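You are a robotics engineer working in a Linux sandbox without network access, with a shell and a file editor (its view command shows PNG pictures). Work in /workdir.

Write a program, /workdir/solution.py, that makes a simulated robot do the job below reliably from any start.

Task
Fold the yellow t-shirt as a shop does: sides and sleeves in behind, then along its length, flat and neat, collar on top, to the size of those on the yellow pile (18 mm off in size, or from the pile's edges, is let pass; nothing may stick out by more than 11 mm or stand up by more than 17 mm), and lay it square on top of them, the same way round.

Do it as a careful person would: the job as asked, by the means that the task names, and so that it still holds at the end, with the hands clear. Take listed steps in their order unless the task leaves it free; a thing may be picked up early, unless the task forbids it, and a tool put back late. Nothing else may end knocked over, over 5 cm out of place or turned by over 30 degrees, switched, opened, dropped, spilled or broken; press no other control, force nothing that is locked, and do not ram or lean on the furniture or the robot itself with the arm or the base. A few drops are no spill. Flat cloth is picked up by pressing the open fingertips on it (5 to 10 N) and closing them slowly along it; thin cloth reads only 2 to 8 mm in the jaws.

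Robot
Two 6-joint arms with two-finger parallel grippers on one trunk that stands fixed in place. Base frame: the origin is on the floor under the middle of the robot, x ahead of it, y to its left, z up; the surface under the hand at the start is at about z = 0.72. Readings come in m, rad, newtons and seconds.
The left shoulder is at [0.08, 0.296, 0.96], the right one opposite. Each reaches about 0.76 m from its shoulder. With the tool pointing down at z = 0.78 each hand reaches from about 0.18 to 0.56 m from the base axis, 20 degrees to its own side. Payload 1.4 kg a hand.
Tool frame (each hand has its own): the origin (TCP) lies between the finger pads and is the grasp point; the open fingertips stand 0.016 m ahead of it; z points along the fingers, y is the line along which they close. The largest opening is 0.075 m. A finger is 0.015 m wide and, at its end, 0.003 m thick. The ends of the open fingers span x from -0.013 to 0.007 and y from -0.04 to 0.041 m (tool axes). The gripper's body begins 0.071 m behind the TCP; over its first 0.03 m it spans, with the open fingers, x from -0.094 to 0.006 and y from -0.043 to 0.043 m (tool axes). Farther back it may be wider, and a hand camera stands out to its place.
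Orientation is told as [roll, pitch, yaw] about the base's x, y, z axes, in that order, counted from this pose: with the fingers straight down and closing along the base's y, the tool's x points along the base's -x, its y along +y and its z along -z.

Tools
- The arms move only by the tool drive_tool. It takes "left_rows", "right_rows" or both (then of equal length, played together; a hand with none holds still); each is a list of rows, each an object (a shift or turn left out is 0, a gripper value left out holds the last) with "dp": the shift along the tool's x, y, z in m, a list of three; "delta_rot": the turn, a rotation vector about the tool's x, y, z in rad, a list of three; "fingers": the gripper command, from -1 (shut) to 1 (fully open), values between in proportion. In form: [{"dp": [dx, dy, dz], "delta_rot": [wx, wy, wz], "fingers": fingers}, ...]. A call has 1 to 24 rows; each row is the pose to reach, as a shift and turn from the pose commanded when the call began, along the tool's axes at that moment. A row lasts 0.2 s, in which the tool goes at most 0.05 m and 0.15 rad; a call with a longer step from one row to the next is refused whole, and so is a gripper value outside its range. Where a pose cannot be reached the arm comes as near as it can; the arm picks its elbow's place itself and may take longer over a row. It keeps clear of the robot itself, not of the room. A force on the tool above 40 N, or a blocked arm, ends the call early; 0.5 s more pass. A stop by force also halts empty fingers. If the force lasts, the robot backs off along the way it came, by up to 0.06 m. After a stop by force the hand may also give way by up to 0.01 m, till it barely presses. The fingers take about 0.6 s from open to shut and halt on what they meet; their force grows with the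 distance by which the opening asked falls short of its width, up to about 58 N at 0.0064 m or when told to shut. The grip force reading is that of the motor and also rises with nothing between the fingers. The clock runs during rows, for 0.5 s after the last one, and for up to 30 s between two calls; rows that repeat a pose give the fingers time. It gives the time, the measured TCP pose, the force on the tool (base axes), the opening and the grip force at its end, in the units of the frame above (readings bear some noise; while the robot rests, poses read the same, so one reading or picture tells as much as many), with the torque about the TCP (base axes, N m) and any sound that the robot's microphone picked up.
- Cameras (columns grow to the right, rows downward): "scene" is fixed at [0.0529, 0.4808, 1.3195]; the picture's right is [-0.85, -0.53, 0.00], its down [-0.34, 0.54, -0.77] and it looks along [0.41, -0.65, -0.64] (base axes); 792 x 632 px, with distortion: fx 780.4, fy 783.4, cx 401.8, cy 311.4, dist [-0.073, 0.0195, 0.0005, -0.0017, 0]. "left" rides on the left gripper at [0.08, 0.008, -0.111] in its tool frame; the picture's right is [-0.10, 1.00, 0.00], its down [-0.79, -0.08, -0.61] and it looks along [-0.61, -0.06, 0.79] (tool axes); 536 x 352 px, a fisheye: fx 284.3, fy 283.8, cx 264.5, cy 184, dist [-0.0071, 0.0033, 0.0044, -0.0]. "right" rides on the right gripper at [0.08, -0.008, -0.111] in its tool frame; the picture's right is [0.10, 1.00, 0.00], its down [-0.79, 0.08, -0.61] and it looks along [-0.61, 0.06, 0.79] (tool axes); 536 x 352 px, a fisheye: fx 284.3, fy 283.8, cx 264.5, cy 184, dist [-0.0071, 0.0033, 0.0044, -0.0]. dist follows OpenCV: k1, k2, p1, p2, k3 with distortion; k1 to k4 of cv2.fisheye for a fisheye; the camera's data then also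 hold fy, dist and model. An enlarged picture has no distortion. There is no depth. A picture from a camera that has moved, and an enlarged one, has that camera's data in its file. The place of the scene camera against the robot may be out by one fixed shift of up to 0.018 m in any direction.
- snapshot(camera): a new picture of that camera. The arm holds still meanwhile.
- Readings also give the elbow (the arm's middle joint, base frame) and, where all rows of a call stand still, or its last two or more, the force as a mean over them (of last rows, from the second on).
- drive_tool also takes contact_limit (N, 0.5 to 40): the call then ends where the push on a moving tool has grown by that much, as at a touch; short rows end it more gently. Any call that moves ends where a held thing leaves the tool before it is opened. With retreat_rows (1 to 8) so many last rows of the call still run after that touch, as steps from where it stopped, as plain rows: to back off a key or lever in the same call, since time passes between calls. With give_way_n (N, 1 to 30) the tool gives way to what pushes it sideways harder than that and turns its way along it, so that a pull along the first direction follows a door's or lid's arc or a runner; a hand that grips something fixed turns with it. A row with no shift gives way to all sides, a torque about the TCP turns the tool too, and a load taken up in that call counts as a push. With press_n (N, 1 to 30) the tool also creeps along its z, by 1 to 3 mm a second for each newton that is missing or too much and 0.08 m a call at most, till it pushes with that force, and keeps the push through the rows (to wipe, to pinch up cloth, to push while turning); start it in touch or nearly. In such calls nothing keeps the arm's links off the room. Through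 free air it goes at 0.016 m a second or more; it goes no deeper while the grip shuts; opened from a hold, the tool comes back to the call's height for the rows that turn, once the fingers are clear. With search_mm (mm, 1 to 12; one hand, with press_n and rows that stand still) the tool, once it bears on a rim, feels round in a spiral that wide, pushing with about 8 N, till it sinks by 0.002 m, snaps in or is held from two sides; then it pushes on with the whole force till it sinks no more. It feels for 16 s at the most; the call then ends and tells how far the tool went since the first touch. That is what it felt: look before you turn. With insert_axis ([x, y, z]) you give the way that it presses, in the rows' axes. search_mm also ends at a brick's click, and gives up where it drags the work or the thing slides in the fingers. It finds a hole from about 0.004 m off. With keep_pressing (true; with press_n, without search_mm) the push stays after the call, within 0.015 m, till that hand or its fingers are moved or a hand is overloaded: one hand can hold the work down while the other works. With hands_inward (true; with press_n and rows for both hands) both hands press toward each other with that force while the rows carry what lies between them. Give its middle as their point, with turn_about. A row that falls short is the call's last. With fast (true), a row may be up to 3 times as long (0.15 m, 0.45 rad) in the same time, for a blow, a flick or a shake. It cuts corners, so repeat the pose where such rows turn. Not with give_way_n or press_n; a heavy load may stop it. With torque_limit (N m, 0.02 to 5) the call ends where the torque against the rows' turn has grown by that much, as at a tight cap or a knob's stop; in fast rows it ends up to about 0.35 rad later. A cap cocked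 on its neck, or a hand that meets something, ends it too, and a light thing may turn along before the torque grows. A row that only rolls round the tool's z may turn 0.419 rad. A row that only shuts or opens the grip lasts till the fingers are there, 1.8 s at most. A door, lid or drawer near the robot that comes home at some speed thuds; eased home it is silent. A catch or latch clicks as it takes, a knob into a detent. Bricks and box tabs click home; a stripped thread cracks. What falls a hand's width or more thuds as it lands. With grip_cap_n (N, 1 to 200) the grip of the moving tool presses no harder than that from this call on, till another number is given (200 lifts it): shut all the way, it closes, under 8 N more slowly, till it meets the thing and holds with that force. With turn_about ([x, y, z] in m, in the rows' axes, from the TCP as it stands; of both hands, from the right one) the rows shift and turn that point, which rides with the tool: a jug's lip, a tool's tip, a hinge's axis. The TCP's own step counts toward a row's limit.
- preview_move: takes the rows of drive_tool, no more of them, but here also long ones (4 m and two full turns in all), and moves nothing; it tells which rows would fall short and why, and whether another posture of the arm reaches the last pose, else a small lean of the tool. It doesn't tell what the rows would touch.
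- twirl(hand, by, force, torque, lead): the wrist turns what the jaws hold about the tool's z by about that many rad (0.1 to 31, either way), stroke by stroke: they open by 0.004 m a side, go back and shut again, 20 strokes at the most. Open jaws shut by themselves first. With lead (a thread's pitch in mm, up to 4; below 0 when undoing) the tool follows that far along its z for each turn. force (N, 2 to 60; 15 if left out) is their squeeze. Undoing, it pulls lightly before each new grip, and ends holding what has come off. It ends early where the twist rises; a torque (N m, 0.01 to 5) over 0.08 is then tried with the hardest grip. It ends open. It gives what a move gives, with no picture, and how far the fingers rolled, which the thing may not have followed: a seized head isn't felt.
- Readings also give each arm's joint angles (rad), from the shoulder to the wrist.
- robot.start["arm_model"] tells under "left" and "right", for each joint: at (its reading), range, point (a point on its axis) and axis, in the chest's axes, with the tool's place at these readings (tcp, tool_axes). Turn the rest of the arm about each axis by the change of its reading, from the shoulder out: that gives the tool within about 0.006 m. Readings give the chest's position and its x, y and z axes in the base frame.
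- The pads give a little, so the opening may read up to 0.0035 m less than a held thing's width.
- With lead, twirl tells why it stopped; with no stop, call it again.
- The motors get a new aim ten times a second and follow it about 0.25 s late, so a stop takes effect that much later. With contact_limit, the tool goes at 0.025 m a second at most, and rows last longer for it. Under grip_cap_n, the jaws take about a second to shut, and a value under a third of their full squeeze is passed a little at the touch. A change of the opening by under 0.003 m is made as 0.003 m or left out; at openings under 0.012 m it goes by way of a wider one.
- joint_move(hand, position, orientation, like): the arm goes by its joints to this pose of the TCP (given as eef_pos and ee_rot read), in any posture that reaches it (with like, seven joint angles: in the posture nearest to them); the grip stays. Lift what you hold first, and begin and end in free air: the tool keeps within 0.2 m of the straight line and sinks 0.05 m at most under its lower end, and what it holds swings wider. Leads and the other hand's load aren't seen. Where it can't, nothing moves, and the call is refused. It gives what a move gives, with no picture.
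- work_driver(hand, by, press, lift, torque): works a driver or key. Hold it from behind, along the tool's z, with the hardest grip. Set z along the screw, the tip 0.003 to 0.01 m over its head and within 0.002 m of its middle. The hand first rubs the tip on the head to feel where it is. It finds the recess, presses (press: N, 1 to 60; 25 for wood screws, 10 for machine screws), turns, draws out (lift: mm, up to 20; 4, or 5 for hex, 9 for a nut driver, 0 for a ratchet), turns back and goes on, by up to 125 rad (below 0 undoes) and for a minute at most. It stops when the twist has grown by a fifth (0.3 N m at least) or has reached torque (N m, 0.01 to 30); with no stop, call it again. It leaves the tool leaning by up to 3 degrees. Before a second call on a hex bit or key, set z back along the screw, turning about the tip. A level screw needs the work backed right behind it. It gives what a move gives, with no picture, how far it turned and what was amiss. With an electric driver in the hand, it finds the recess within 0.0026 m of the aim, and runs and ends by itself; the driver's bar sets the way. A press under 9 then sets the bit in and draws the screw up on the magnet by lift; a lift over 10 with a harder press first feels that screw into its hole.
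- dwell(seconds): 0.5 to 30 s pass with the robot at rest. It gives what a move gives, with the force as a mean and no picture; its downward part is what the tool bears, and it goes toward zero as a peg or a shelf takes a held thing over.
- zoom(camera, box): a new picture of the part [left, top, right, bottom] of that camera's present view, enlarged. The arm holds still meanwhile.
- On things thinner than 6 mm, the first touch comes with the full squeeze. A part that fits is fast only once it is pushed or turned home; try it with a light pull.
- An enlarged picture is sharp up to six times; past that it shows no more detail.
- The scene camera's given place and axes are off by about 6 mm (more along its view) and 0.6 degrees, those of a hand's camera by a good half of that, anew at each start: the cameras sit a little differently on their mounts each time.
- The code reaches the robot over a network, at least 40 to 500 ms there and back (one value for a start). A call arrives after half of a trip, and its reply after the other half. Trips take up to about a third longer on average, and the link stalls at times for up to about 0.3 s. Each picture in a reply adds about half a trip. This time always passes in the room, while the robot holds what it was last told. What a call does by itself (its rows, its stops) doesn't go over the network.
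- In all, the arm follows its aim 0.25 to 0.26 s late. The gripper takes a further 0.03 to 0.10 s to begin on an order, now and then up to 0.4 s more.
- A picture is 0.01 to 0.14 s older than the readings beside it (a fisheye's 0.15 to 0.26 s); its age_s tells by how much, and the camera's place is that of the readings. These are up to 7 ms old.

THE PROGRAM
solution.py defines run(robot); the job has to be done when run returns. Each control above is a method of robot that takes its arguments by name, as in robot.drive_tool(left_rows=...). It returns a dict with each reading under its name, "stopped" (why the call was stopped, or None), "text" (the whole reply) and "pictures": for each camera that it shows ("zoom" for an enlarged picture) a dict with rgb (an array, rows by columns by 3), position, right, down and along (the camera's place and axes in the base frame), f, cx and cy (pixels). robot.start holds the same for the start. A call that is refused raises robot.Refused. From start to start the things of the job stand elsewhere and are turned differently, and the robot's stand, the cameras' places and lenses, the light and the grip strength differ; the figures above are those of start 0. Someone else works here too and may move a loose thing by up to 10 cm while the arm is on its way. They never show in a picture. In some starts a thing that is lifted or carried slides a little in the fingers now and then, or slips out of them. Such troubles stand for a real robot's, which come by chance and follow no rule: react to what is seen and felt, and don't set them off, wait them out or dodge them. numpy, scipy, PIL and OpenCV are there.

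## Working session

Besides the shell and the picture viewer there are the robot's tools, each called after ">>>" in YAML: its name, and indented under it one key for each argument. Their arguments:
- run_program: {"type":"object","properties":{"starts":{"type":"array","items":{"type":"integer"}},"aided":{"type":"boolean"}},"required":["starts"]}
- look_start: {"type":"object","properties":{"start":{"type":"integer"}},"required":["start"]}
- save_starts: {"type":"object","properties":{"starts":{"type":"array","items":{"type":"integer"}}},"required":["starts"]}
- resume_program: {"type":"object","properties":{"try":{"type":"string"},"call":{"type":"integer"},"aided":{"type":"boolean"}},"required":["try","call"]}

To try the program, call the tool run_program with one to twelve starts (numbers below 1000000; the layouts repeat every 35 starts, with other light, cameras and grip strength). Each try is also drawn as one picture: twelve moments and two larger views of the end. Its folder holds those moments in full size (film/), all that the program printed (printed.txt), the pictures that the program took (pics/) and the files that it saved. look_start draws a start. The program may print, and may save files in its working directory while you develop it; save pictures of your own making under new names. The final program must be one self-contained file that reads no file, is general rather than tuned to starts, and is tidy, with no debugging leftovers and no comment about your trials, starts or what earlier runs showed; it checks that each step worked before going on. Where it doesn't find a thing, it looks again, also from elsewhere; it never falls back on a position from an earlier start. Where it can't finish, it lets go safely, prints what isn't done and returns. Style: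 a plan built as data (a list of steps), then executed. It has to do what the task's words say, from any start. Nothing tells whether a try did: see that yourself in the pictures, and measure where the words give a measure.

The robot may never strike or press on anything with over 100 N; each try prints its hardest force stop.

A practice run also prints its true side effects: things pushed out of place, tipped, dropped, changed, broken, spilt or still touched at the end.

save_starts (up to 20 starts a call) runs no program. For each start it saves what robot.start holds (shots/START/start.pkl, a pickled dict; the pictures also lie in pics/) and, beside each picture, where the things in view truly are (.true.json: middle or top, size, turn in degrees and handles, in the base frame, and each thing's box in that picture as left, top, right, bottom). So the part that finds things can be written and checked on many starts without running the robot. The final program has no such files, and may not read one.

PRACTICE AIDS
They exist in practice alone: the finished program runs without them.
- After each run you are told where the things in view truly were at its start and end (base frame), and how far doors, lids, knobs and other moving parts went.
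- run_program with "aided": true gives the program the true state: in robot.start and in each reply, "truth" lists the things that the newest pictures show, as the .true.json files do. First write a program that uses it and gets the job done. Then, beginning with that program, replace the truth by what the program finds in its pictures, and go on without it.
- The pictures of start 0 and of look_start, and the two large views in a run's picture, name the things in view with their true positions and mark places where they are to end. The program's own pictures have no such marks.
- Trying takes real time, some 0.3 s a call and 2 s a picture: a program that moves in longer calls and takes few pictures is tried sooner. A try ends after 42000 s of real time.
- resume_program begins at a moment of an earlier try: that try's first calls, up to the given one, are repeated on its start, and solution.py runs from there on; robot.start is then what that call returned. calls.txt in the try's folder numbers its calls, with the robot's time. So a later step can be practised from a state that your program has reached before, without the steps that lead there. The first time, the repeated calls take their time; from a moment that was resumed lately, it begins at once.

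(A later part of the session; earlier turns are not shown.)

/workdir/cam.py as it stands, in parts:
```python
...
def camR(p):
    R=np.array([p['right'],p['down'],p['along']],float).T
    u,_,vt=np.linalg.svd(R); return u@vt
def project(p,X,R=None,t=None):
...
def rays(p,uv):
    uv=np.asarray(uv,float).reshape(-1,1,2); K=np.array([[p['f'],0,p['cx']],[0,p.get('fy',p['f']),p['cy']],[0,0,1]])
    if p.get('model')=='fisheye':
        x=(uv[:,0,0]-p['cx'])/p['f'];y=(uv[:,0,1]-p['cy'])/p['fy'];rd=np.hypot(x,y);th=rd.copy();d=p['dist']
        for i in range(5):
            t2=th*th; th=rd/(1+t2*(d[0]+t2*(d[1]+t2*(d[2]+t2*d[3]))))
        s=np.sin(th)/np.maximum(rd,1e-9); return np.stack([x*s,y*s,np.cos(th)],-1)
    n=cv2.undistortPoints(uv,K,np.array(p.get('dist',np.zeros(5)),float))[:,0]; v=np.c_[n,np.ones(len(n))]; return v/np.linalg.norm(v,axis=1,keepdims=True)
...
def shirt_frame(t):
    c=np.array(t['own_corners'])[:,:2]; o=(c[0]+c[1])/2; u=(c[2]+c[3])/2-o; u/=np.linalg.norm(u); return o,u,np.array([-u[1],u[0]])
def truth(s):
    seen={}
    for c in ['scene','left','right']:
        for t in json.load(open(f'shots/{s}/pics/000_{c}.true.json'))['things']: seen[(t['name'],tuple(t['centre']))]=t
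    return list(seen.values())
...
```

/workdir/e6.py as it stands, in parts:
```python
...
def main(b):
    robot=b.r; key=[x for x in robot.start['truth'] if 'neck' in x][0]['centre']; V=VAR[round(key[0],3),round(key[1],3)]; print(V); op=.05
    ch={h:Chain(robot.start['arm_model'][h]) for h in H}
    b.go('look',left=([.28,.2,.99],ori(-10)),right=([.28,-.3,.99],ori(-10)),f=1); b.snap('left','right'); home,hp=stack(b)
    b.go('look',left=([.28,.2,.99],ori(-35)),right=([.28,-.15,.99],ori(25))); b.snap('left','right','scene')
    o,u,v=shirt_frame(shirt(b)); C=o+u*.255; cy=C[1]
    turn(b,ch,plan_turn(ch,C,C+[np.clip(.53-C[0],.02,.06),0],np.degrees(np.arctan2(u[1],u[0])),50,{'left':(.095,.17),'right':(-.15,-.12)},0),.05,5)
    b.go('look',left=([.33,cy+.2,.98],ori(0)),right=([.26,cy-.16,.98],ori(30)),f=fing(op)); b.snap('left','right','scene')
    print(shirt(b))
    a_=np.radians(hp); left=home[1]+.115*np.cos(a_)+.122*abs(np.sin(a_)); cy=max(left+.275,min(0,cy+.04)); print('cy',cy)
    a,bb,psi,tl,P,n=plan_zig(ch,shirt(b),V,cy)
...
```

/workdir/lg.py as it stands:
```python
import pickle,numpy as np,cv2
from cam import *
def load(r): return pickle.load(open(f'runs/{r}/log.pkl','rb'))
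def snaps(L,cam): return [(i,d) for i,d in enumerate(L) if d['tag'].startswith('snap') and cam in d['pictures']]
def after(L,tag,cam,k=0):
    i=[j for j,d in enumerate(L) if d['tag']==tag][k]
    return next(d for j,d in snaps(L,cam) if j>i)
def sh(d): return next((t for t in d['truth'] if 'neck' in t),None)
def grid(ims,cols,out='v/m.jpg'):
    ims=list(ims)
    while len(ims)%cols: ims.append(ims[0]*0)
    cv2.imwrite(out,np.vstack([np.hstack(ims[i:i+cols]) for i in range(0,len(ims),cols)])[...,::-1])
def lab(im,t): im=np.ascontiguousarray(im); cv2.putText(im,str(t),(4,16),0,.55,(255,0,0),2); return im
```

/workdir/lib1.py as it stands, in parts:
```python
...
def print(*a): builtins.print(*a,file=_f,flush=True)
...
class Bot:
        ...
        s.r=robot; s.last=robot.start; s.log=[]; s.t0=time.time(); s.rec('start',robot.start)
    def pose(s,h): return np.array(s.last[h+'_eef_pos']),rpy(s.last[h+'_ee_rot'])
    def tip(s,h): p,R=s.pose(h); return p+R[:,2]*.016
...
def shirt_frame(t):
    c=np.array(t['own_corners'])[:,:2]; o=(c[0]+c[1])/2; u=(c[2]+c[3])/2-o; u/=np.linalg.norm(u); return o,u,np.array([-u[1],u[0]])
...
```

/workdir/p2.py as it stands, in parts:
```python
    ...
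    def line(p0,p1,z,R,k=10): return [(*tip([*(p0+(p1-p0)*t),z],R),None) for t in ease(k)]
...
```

View /workdir/v/m.jpg

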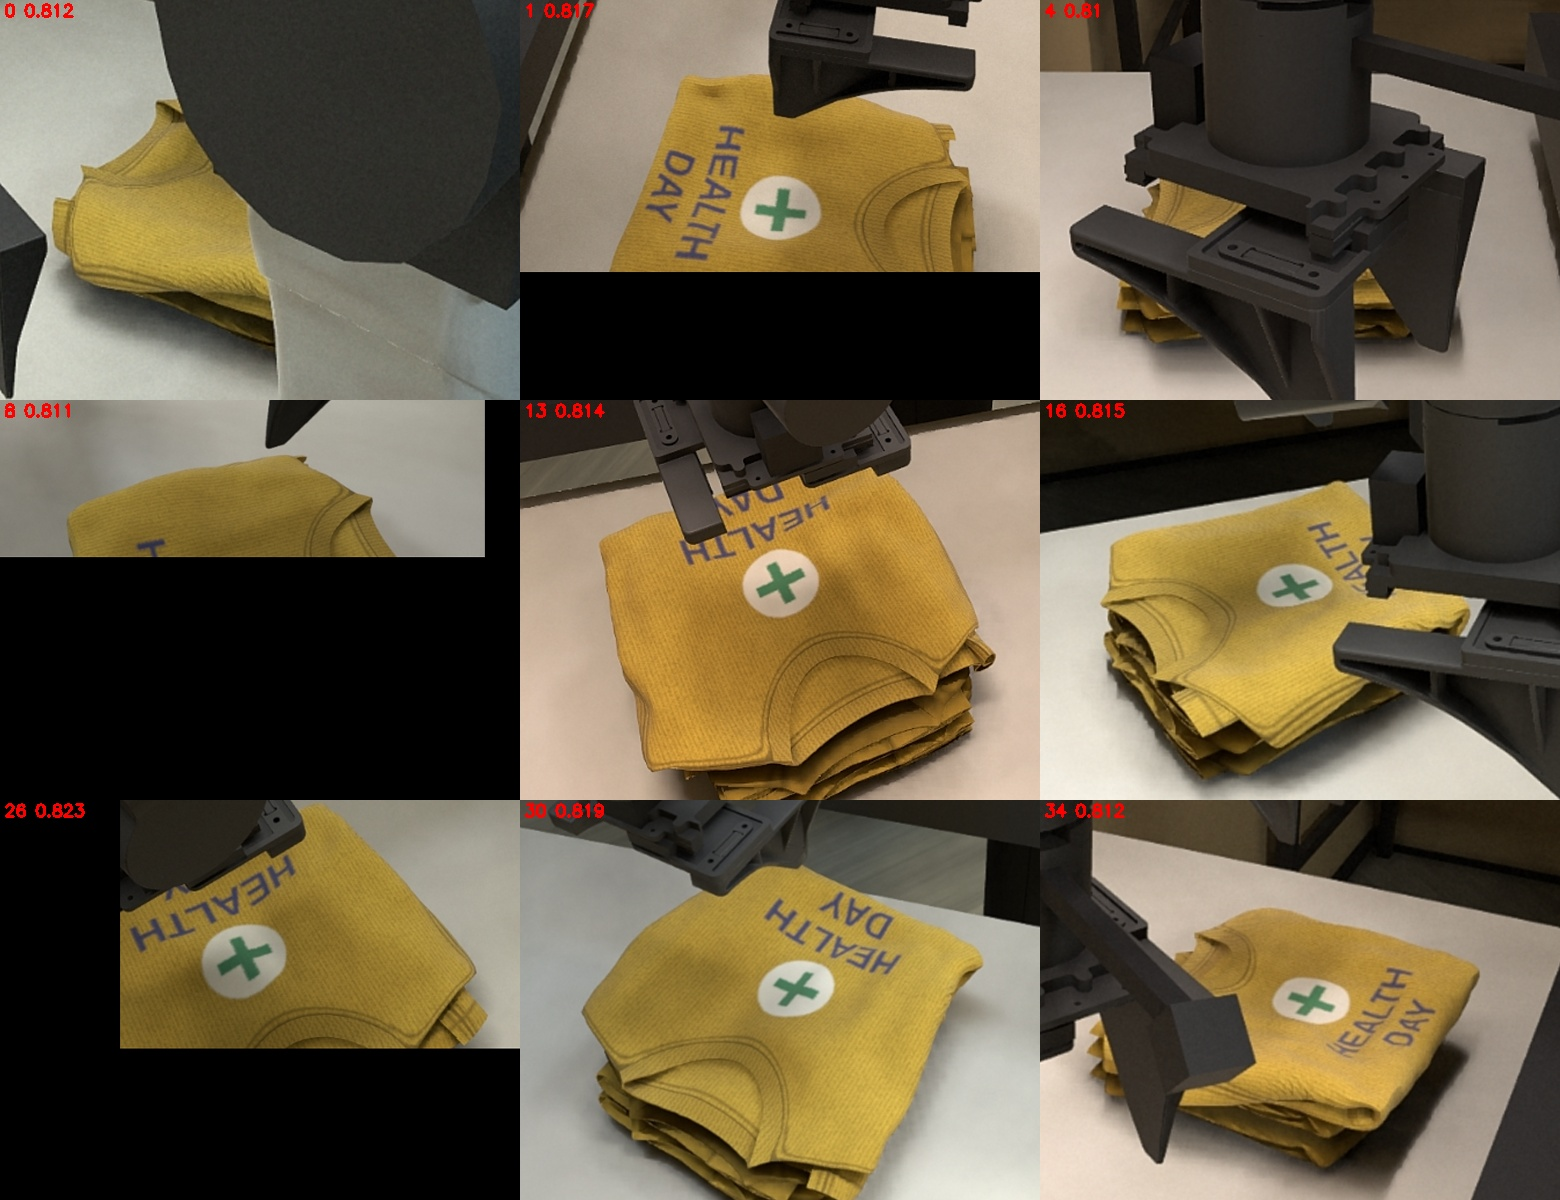

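View /workdir/v/n.jpg

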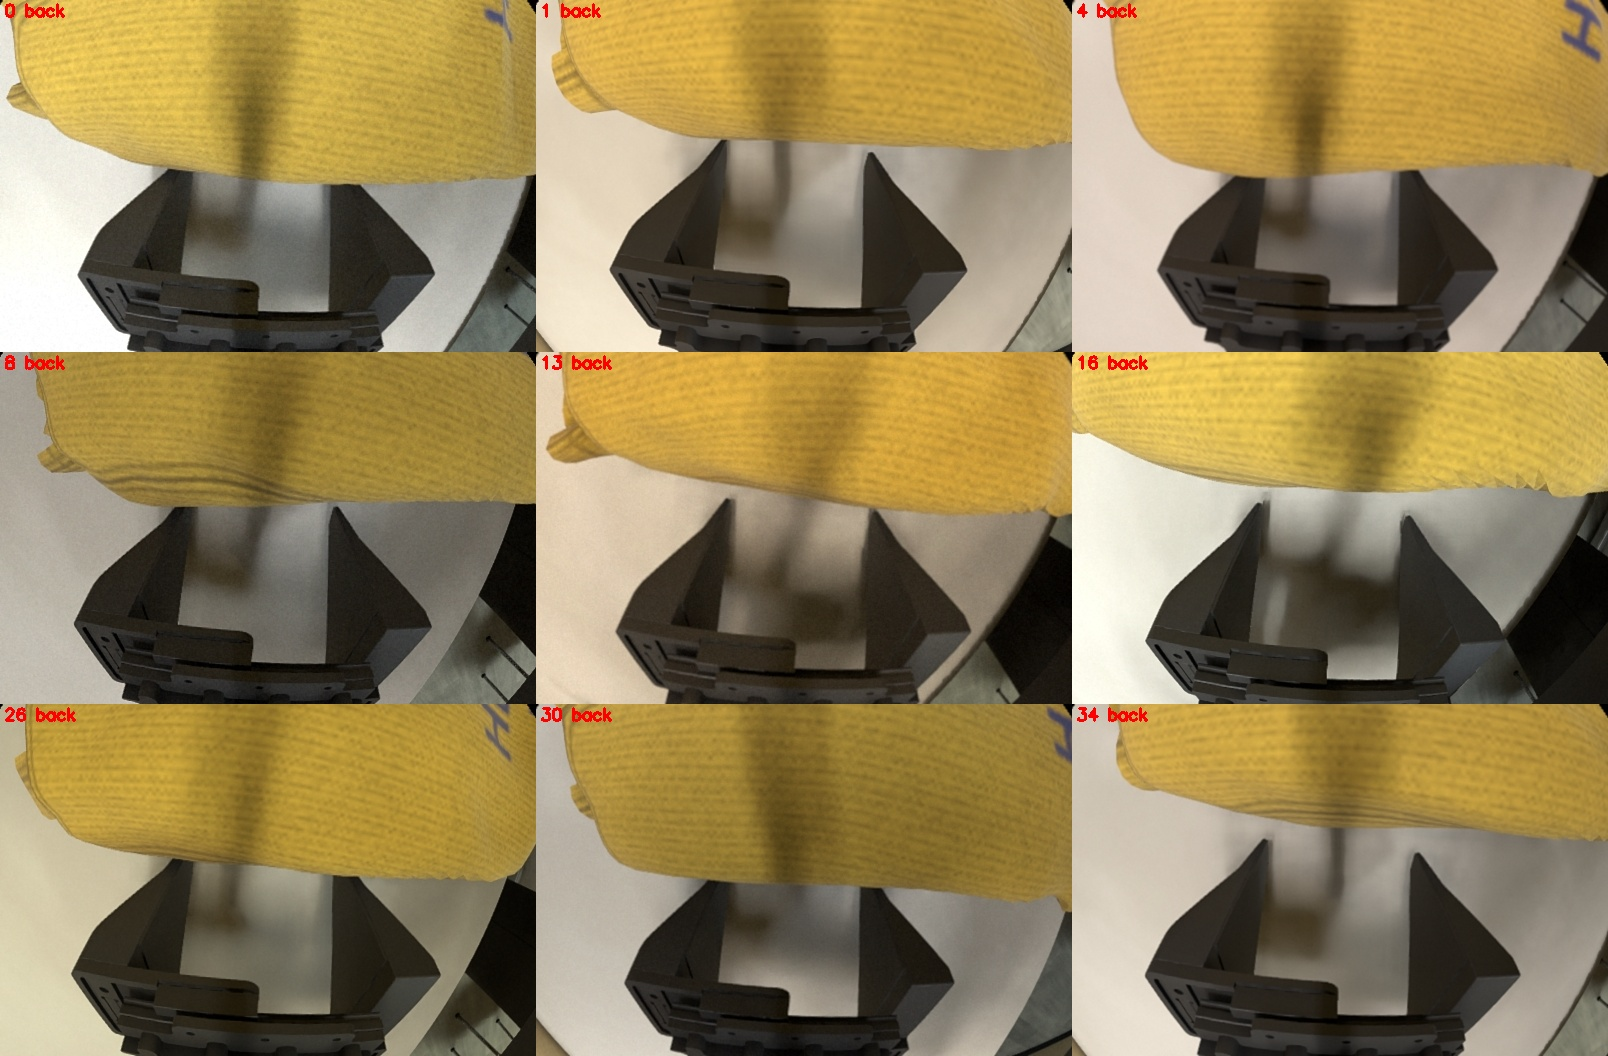

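```bash
cd /workdir && python3 -c "
from lg import *
ims=[]
for s in (30,13,1,34):
    L=load(f'013_start{s}')
    d=after(L,'strip','scene'); p=d['pictures']['scene']; t=sh(d)
    c=project(p,np.array(t['centre'])); k=np.linalg.norm(np.array(t['centre'])-p['position'])*536/p['f']/.6
    M=np.array([[k,0,268-k*c[0]],[0,k,176-k*c[1]]]); ims+=[lab(cv2.warpAffine(p['rgb'],M,(536,352),flags=cv2.INTER_CUBIC),f'{s} '+str(t['top_z']))]
    ims+=[lab(after(L,'lay3',c)['pictures'][c]['rgb'],f'{s} lay3 {c}') for c in ('left','right')]
grid(ims,3)
"
```

```text
(no output)
```

View /workdir/v/m.jpg

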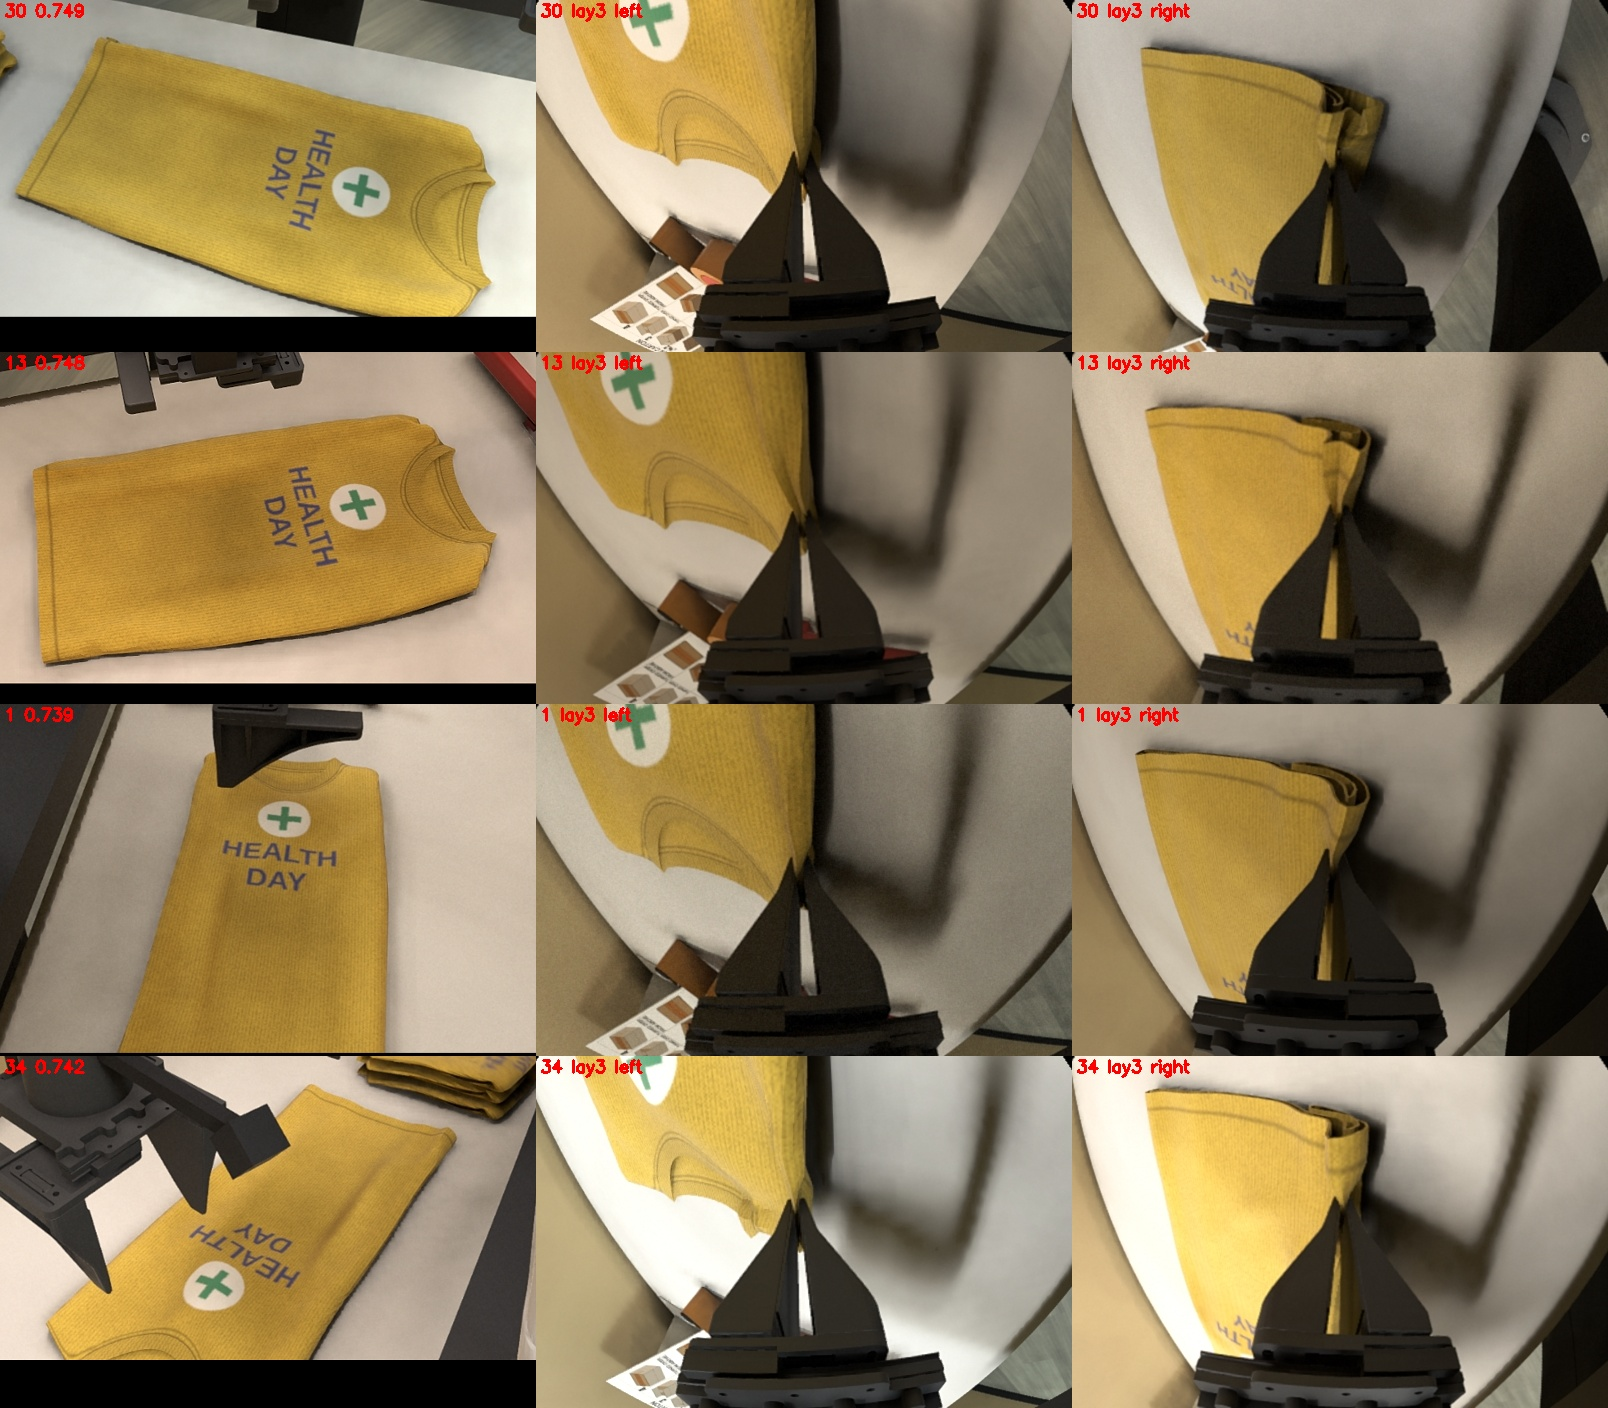

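```bash
cd /workdir && python3 -c "
from lg import *
ims=[]
for s in (0,1,4,8,13,16,26,30,34):
    L=load(f'013_start{s}')
    t=sh(after(L,'strip','scene')) or sh(after(L,'strip','right'))
    a=after(L,'close','right'); 
    for tag in ('close','lay2'):
        d=after(L,tag,'right'); ims+=[lab(cv2.resize(d['pictures']['right']['rgb'][20:200,180:360],None,fx=1.6,fy=1.6,interpolation=cv2.INTER_CUBIC),f'{s} {tag} '+str(t['top_z'])+' '+str(d['right_opening']))]
grid(ims,6)
"
```

```text
(no output)
```

View /workdir/v/m.jpg

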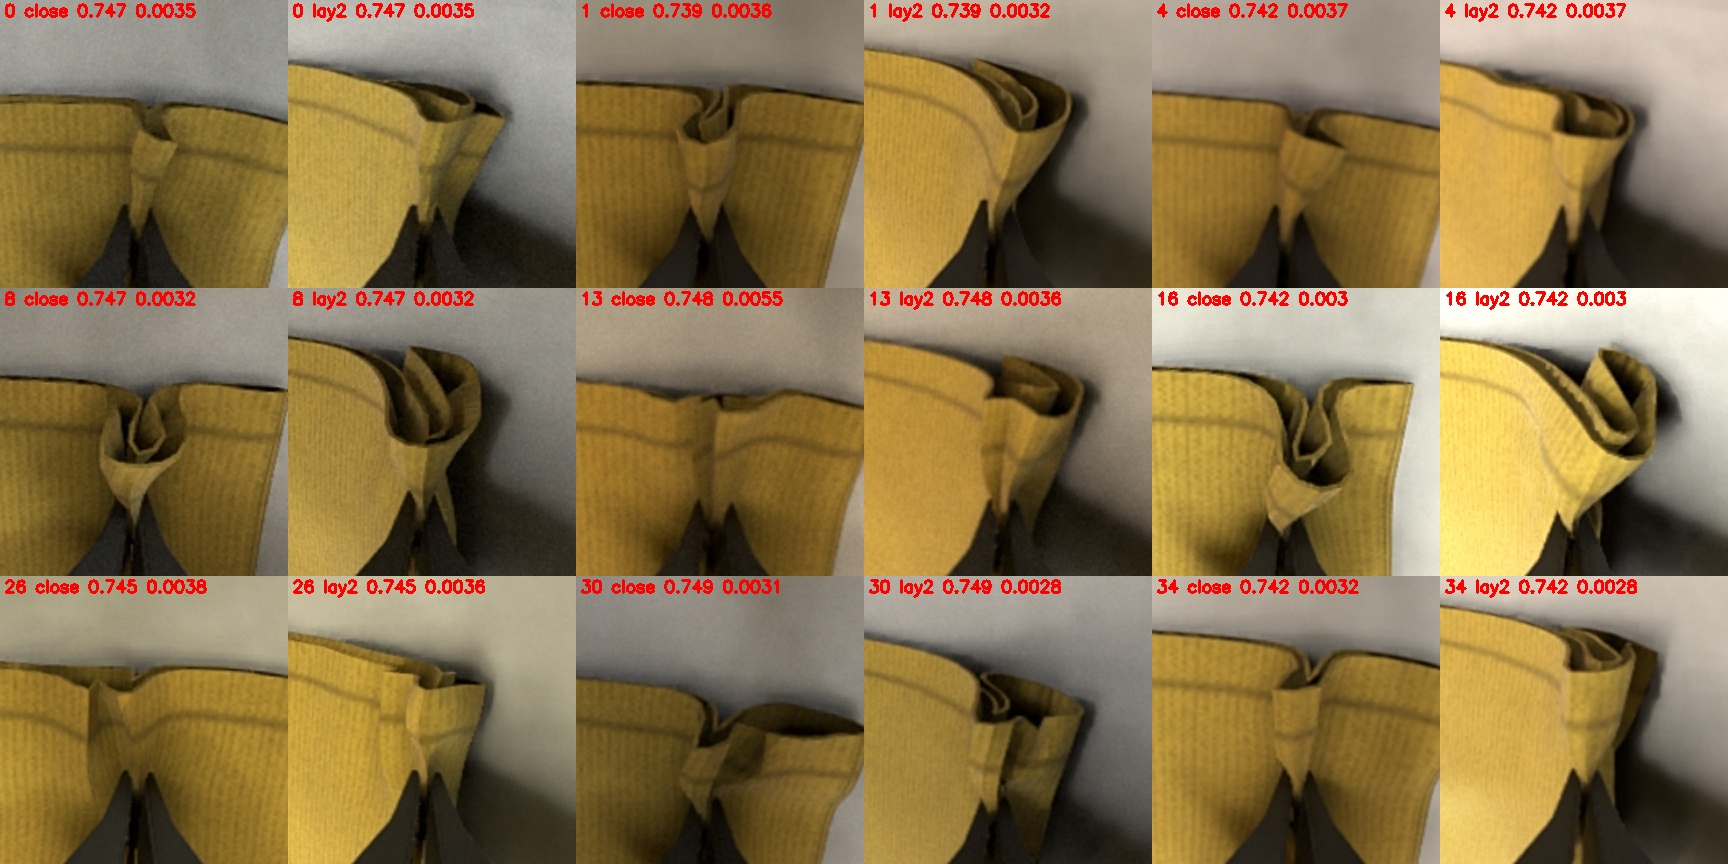

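```bash
cd /workdir && python3 -c "
from lg import *
ims=[]
for s in (0,1,3,7,8,16,26,30,34):
    L=load(f'010_start{s}'); V=eval(open(f'runs/010_start{s}/printed.txt').readline())
    i=[j for j,d in enumerate(L) if d['tag']=='open'][0]; t=next(sh(d) for d in L[i+2:] if d['tag'].startswith('snap') and sh(d))
    c=np.array(t['corners'])[:,:2]; print(s,V['op'],V['n'],V['e'],t['top_z'],np.round([np.linalg.norm(c[i]-c[(i+1)%4]) for i in range(4)],3),[x[2] for x in t['corners']])
    for tag in ('close','lay2'):
        d=after(L,tag,'right'); ims+=[lab(cv2.resize(d['pictures']['right']['rgb'][20:200,180:360],None,fx=1.6,fy=1.6,interpolation=cv2.INTER_CUBIC),f'{s} {tag} '+str(t['top_z'])+' op'+str(V['op']))]
grid(ims,6)
"
```

```text
0 0.03 2 -0.03 0.743 [0.478 0.196 0.463 0.203] [0.723, 0.73, 0.737, 0.729]
1 0.03 4 -0.03 0.741 [0.475 0.204 0.46  0.205] [0.722, 0.726, 0.737, 0.732]
3 0.045 2 -0.03 0.744 [0.49  0.175 0.455 0.203] [0.722, 0.722, 0.728, 0.731]
7 0.06 2 -0.04 0.742 [0.465 0.203 0.456 0.218] [0.733, 0.736, 0.729, 0.722]
8 0.06 4 -0.04 0.741 [0.461 0.215 0.459 0.23 ] [0.724, 0.724, 0.731, 0.732]
16 0.03 4 -0.04 0.744 [0.47  0.199 0.458 0.226] [0.722, 0.726, 0.731, 0.733]
26 0.045 4 -0.05 0.743 [0.47  0.217 0.437 0.194] [0.724, 0.727, 0.721, 0.728]
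30 0.06 2 -0.05 0.743 [0.464 0.23  0.454 0.229] [0.734, 0.73, 0.735, 0.733]
34 0.06 4 -0.05 0.745 [0.472 0.218 0.451 0.222] [0.722, 0.73, 0.727, 0.722]
```

View /workdir/v/m.jpg

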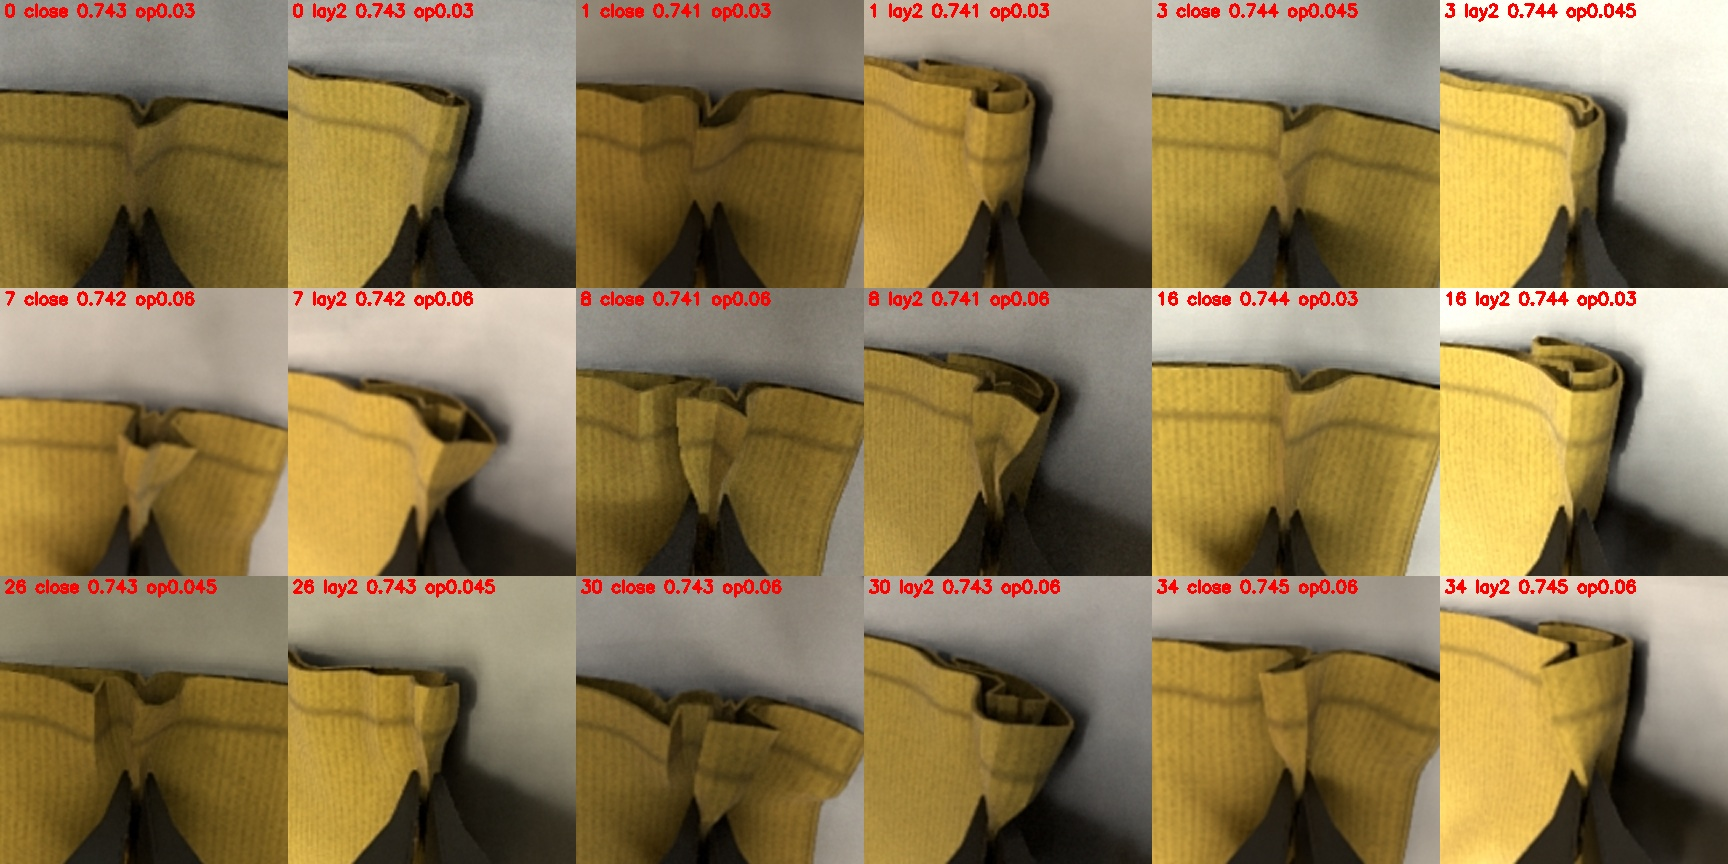

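```bash
cd /workdir && cat > seg.py <<'EOF'
import numpy as np,cv2
def maps(rgb):
    im=cv2.GaussianBlur(rgb.astype(np.float32),(0,0),.8)+4
    lo=im.min(2); hi=im.max(2); sel=(lo>np.percentile(lo,88))&(lo>.62*hi)
    w=np.median(im[sel],0) if sel.sum()>300 else np.full(3,hi.max())
    return im,w
EOF
python3 -c "
from lg import *; from seg import *
import pickle
rows=[]
for s in list(range(35))+[40,75,110,145,180,215,250,285,320,355,390]:
    st=pickle.load(open(f'shots/{s}/start.pkl','rb')); t=[x for x in truth(s) if 'neck' in x][0]; o,u,v=shirt_frame(t)
    for c in ('left','right'):
        p=st['pictures'][c]; im,w=maps(p['rgb'])
        U,V=np.meshgrid(np.r_[.06:.2:.01,.42],np.arange(-.12,.12,.01)); X=np.c_[o+U.reshape(-1,1)*u+V.reshape(-1,1)*v,U.ravel()*0+.724]; m=project(p,X).astype(int); m=m[(m[:,0]>0)&(m[:,0]<536)&(m[:,1]>0)&(m[:,1]<140)]
        if len(m)<10: continue
        y=np.median(im[m[:,1],m[:,0]],0); k=np.median(im[325:345,200:330].reshape(-1,3),0); n=y/w
        rows.append([s,*w,*y,k.max(),n[0]/n[1],n[2]/n[1],n[1]])
R=np.array(rows); np.set_printoptions(precision=2,suppress=True,linewidth=200)
print(R.min(0)); print(np.median(R,0)); print(R.max(0)); print(R[np.argsort(R[:,9])[-6:]])
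"
```

```text
[  0.   161.06 156.27 144.14 113.49  91.09  35.13  17.     1.17   0.42   0.52]
[ 22.5  219.63 213.1  200.76 170.7  138.14  56.43  41.84   1.19   0.44   0.66]
[390.   258.75 258.79 258.45 245.27 203.    88.74  63.07   1.3    0.47   0.82]
[[  3.   247.5  246.83 234.47 224.75 191.27  82.99  56.85   1.17   0.46   0.77]
 [  0.   203.07 202.02 193.12 174.81 147.76  64.55  42.95   1.18   0.46   0.73]
 [ 31.   249.68 246.12 243.93 200.79 167.8   76.08  38.91   1.18   0.46   0.68]
 [ 18.   193.65 202.71 203.9  166.79 147.98  68.22  43.76   1.18   0.46   0.73]
 [ 12.   217.59 219.15 215.31 174.21 149.7   67.69  40.15   1.17   0.46   0.68]
 [ 31.   253.97 253.74 250.15 219.15 185.92  86.05  46.13   1.18   0.47   0.73]]
```

```bash
cd /workdir && cat > vis0.py <<'EOF'
import numpy as np,cv2
from cam import project,rays,camR
from scipy.spatial.transform import Rotation as Rot
def rv(v): return Rot.from_rotvec(v).as_matrix()
class View:
    def __init__(s,p):
        s.p=p; s.R=camR(p); s.t=np.array(p['position'])
        im=cv2.GaussianBlur(p['rgb'].astype(np.float32),(0,0),.8)+3; sm=im[::4,::4]; lo=sm.min(2); sel=(lo>=np.percentile(lo,88))&(lo>.62*sm.max(2))
        w=np.median(sm[sel],0) if sel.sum()>30 else np.full(3,230.); s.n=im/w.astype(np.float32)
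    def sample(s,X,R,t):
        m=project(s.p,X,R,t).astype(np.float32); return cv2.remap(s.n,m[...,0],m[...,1],cv2.INTER_LINEAR,borderValue=0),m
HALF=[(0,0),(0,.186),(.297,.187),(.284,.223),(.388,.289),(.462,.152),(.492,.072),(.507,.06),(.492,.02),(.492,0)]
def outline(P,step=.012,skip=.006):
    X=[];N=[];I=[]
    for i,(a,b) in enumerate(zip(P[:-1],P[1:])):
        a=np.array(a);b=np.array(b);L=np.linalg.norm(b-a)
        if L<2.5*skip: continue
        d=(b-a)/L
        for k in np.linspace(skip,L-skip,max(1,int(L/step))):
            for sg in (1,-1): X.append((a+d*k)*[1,sg]); N.append(np.array([-d[1],d[0]])*[1,sg]); I.append(i)
    return np.array(X),np.array(N),np.array(I)
def edges(v,X,N,R,t,reach):
    k=np.linspace(-reach,reach,41); c,m=v.sample(X[:,None]+N[:,None]*k[:,None],R,t)
    D=c[...,1]-c[...,2]; G=np.maximum(c[...,1],1e-3); yel=(D>.4*G)&(G>.2)&(c[...,0]<1.5*G); wh=(np.abs(D)<.22*G)&(G>.36)
    px=np.linalg.norm(m[:,-1]-m[:,0],axis=1)/40; w=np.clip(np.round(3/np.maximum(px,1e-3)),1,12).astype(int)
    j=np.arange(41)[None]; i=np.arange(len(X))[:,None]; a=np.clip(j-w[:,None],0,40); b=np.clip(j+w[:,None],0,40); b2=np.clip(j+2*w[:,None],0,40)
    g=(D[i,np.clip(j-np.maximum(w//3,1)[:,None],0,40)]-D[i,np.clip(j+np.maximum(w//3,1)[:,None],0,40)])*(yel[i,a]&(D[i,b]<.3*D[i,a])&wh[i,b2])*(1-.3*np.abs(k)/reach)
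    e=g.argmax(1); i=i[:,0]; ok=(g[i,e]>.02)&(e>0)&(e<40); e=np.clip(e,1,39)
    den=g[i,e-1]+g[i,e+1]-2*g[i,e]; f=np.where((g[i,e-1]>0)&(g[i,e+1]>0),.5*(g[i,e-1]-g[i,e+1])/np.minimum(den,-1e-6),0)
    uv=m[i,e]+(m[i,e+1]-m[i,e-1])/2*f[:,None]
    return ok,uv,(k[1]-k[0])/np.maximum(px,1e-3)
def fitcam(v,X,N,z,x0=None):
    x=np.zeros(6) if x0 is None else x0.copy(); W=np.array([1/.03]*3+[1/.08]*3)
    for reach in (.06,.04,.025,.015,.008,.008):
        ok,uv,mpp=edges(v,X,N,rv(x[3:])@v.R,v.t+x[:3],reach)
        if ok.sum()<15: return None
        r=rays(v.p,uv[ok]); sig=np.hypot(mpp[ok]*.7,.001)
        for it in range(3):
            d=r@(rv(x[3:])@v.R).T; t=v.t+x[:3]; lam=(X[ok,2]-t[2])/d[:,2]; P=t+d*lam[:,None]; n=N[ok]; e=((P-X[ok])*n).sum(1)
            g=n.copy(); g[:,2]-=(n*d).sum(1)/d[:,2]; J=np.c_[g,np.cross(d*lam[:,None],g)]
            w=1/sig/np.sqrt(1+(e/np.maximum(2*sig,reach/4))**2); A=J*w[:,None]; Hs=A.T@A+np.diag(W**2); x=x-np.linalg.solve(Hs,A.T@(e*w)+W**2*x)
    return dict(x=x,H=Hs,e=e,ok=ok,uv=uv,sig=sig,P=P)
EOF
cat > cal1.py <<'EOF'
from lg import *; from vis0 import *; import glob,sys
X2,N2,I=outline(HALF)
an=np.arange(16)*np.pi/8; cs=np.c_[np.cos(an),np.sin(an)]; X2=np.r_[X2,[.364,0]+.03*cs]; N2=np.r_[N2,-cs]; I=np.r_[I,[20]*16]
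out=[]
for r in sorted(glob.glob('runs/013_*')+glob.glob('runs/010_*')):
    L=load(r[5:]); prev=None
    for i,d in enumerate(L):
        if d['tag']=='close': break
        if not d['tag'].startswith('snap') and i: prev=d['tag']; continue
        t=sh(d)
        if t is None or prev=='turn': continue
        o,u,v=shirt_frame(t); B=np.array([u,v]); X=np.c_[o+X2@B,np.full(len(X2),.7235)]; N=np.c_[N2@B,np.zeros(len(X2))]
        for c in ('left','right'):
            if c not in d['pictures']: continue
            V=View(d['pictures'][c]); f=fitcam(V,X,N,.7235)
            if f is None: continue
            out.append(dict(run=r[5:],i=i,tag=prev,hand=c,q=d[c+'_joint angles'],pos=d[c+'_eef_pos'],rot=d[c+'_ee_rot'],F=d[c+'_force'],R=V.R,t=V.t,model=L[0]['arm_model'][c],uvm=(f['P'][:,:2]-o)@B.T,seg=I[f['ok']],hem=np.linalg.norm(np.subtract(*t['own_corners'][:2])),**f))
pickle.dump(out,open('tmp/cal1.pkl','wb'))
np.set_printoptions(precision=1,suppress=True,linewidth=200)
for o in out:
    if o['run'] in('013_start0','013_start34'): print(o['run'],o['hand'],o['tag'],o['ok'].sum(),o['x'][:3]*1e3,np.degrees(o['x'][3:]),'rms',round(np.median(np.abs(o['e']))*1e3,1),'sd',np.sqrt(np.diag(np.linalg.inv(o['H'])))*[1e3,1e3,1e3,57,57,57])
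EOF
python3 cal1.py
```

```text
013_start0 left None 104 [12.8 -1.5  5.7] [-0.   2.2  2.6] rms 0.4 sd [1.2 0.9 0.7 0.1 0.1 0.1]
013_start0 right None 103 [ 7.7 -2.8  9.2] [-1.3  0.7 -1.6] rms 0.4 sd [1.2 0.9 1.  0.1 0.2 0.1]
013_start0 left look 126 [ 5.5 -1.7  7.4] [0.4 1.7 2.8] rms 0.3 sd [1.1 1.6 1.3 0.2 0.2 0.1]
013_start0 right look 63 [-2.3  0.7 10.6] [-1.6  0.2 -2.1] rms 0.3 sd [3.4 2.3 2.2 0.3 0.4 0.2]
013_start0 left look 105 [0.4 0.3 6.1] [0.5 1.3 2.8] rms 0.2 sd [1.2 1.7 1.4 0.2 0.2 0.1]
013_start0 right look 108 [ 1.7 -7.1  7.1] [-0.9  0.  -1.6] rms 0.2 sd [1.6 1.  1.9 0.2 0.2 0.1]
013_start0 left press 42 [ 8.8 -4.4 -1.6] [-0.2  1.9  3. ] rms 1.2 sd [0.7 1.  0.8 0.2 0.2 0.2]
013_start0 left look 111 [-0.6  2.   0.3] [-0.3  0.5  2.8] rms 0.2 sd [1.3 1.3 0.8 0.1 0.2 0.1]
013_start0 right look 84 [-9.5  5.6  7.9] [-1.8 -1.2 -2.1] rms 0.2 sd [3.8 3.1 2.7 0.3 0.5 0.2]
013_start0 left a 49 [12.2 -5.  -7.5] [1.3 1.7 3.8] rms 0.6 sd [1.3 2.1 0.7 0.5 0.3 0.2]
013_start0 right a 61 [-2.7  0.9  7.4] [-1.5 -0.8 -2.3] rms 0.1 sd [3.3 5.5 3.6 0.9 0.6 0.2]
013_start0 left b 43 [15.4 -2.7 -4.4] [1.  0.9 3.8] rms 0.7 sd [1.  1.7 0.5 0.5 0.2 0.2]
013_start0 right b 34 [-2.  -0.3  8.4] [-1.1 -0.6 -2. ] rms 0.1 sd [ 8.8 10.6 10.6  1.6  2.   0.5]
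013_start0 left press 32 [15.7 -0.9 -4.3] [0.8 0.6 3.5] rms 0.9 sd [1.2 1.9 1.4 0.6 0.3 0.4]
013_start0 right press 26 [ 0.1  4.7 -2.1] [-1.   0.9 -1.5] rms 0.1 sd [11.8 15.9 24.8  1.9  3.9  1. ]
013_start34 left None 105 [3.3 2.4 1. ] [-1.3 -3.5  0. ] rms 0.7 sd [1.  1.2 0.8 0.2 0.1 0.1]
013_start34 right None 108 [ 4.2 -0.7  4.2] [-0.4 -2.6  0.5] rms 0.4 sd [1.4 1.5 1.3 0.2 0.2 0.1]
013_start34 left look 112 [1.8 0.8 2.4] [-1.6 -3.4  0.2] rms 0.7 sd [1.2 1.7 1.1 0.2 0.1 0.1]
013_start34 right look 44 [  6.1 -13.4   2.4] [-1.3 -1.9  0.4] rms 0.3 sd [4.2 3.7 2.9 0.5 0.5 0.2]
013_start34 left look 117 [ 2.1 -0.7  2.3] [-1.9 -3.3  0.4] rms 0.6 sd [1.3 1.3 0.9 0.1 0.1 0.1]
013_start34 right look 104 [ 3.8 -3.2  1.1] [-0.1 -2.9  0.5] rms 0.3 sd [1.8 1.2 2.  0.2 0.2 0.1]
013_start34 left press 39 [ 4.5  2.5 -3.3] [ 0.  -3.1  0.5] rms 0.6 sd [0.9 1.2 0.9 0.2 0.3 0.2]
013_start34 left look 96 [-8.3  8.2 -3.6] [-0.3 -5.6  0.3] rms 0.3 sd [1.2 1.3 0.9 0.2 0.2 0.1]
013_start34 right look 82 [-12.3  10.6   0.2] [-0.5 -4.3 -0.2] rms 0.2 sd [3.7 2.6 2.5 0.2 0.5 0.2]
013_start34 left a 48 [7.6 9.8 3.7] [ 1.4 -8.   1.5] rms 0.7 sd [1.6 2.4 1.8 0.5 0.4 0.3]
013_start34 right a 55 [-8.  11.7 -5.8] [-0.2 -4.7 -0.7] rms 0.2 sd [1.3 1.2 1.5 0.2 0.3 0.1]
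013_start34 left b 43 [ 1.8 12.3 -6.5] [ 1.2 -5.1  1.8] rms 0.8 sd [1.1 1.9 1.2 0.5 0.3 0.4]
013_start34 right b 29 [ 6.8  4.5 -0.6] [ 1.  -0.8 -0.1] rms 0.0 sd [12.8 14.6 26.1  2.   3.8  0.8]
013_start34 left press 34 [ 0.8  9.6 -5.9] [ 1.5 -5.1  1.9] rms 0.8 sd [1.2 1.9 1.2 0.5 0.3 0.4]
013_start34 right press 27 [ 5.9  4.7 -1.4] [ 1.  -0.8  0.1] rms 0.1 sd [12.2 13.4 14.6  1.7  2.6  0.7]
```

```bash
cd /workdir && cat > cal2.py <<'EOF'
import pickle,numpy as np,cv2
from vis0 import *
O=pickle.load(open('tmp/cal1.pkl','rb')); print(len(O))
im=np.full((1400,900,3),255,np.uint8); f=lambda p:(int(50+abs(p[1])*2600),int(1370-p[0]*2600))
for a,b in zip(HALF[:-1],HALF[1:]): cv2.line(im,f(a),f(b),(0,0,255),1)
for o in O:
    if abs(o['hem']-.365)>.002 or o['ok'].sum()<40: continue
    for p,sg in zip(o['uvm'],o['sig']):
        if sg<.0016: cv2.circle(im,f(p),0,(255,0,0) if p[1]>0 else (0,140,0),-1)
cv2.circle(im,f((.364,0)),int(.03*2600),(0,0,255),1)
cv2.imwrite('v/m.png',im)
P=np.vstack([o['uvm'] for o in O if abs(o['hem']-.365)<.002]); S=np.concatenate([o['seg'] for o in O if abs(o['hem']-.365)<.002]); E=np.concatenate([o['e'] for o in O if abs(o['hem']-.365)<.002])
for s in np.unique(S): print(s,(S==s).sum(),np.round(np.median(E[S==s])*1e3,2),np.round(np.median(np.abs(E[S==s]-np.median(E[S==s])))*1e3,2))
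Q=P[S==20]; x=np.linalg.lstsq(np.c_[2*Q,np.ones(len(Q))],(Q**2).sum(1),rcond=None)[0]; print(x[:2],np.sqrt(x[2]+x[0]**2+x[1]**2))
EOF
python3 cal2.py
```

```text
335
0 5049 -0.04 0.11
1 7584 -0.1 0.22
2 796 -1.01 0.59
3 2151 0.71 0.42
4 2052 0.29 0.68
5 1356 0.12 0.34
6 164 -0.17 0.45
7 437 -1.76 0.85
8 199 -1.22 0.48
20 2438 -1.12 0.61
[3.63578019e-01 3.39072027e-06] 0.031135621405716876
```

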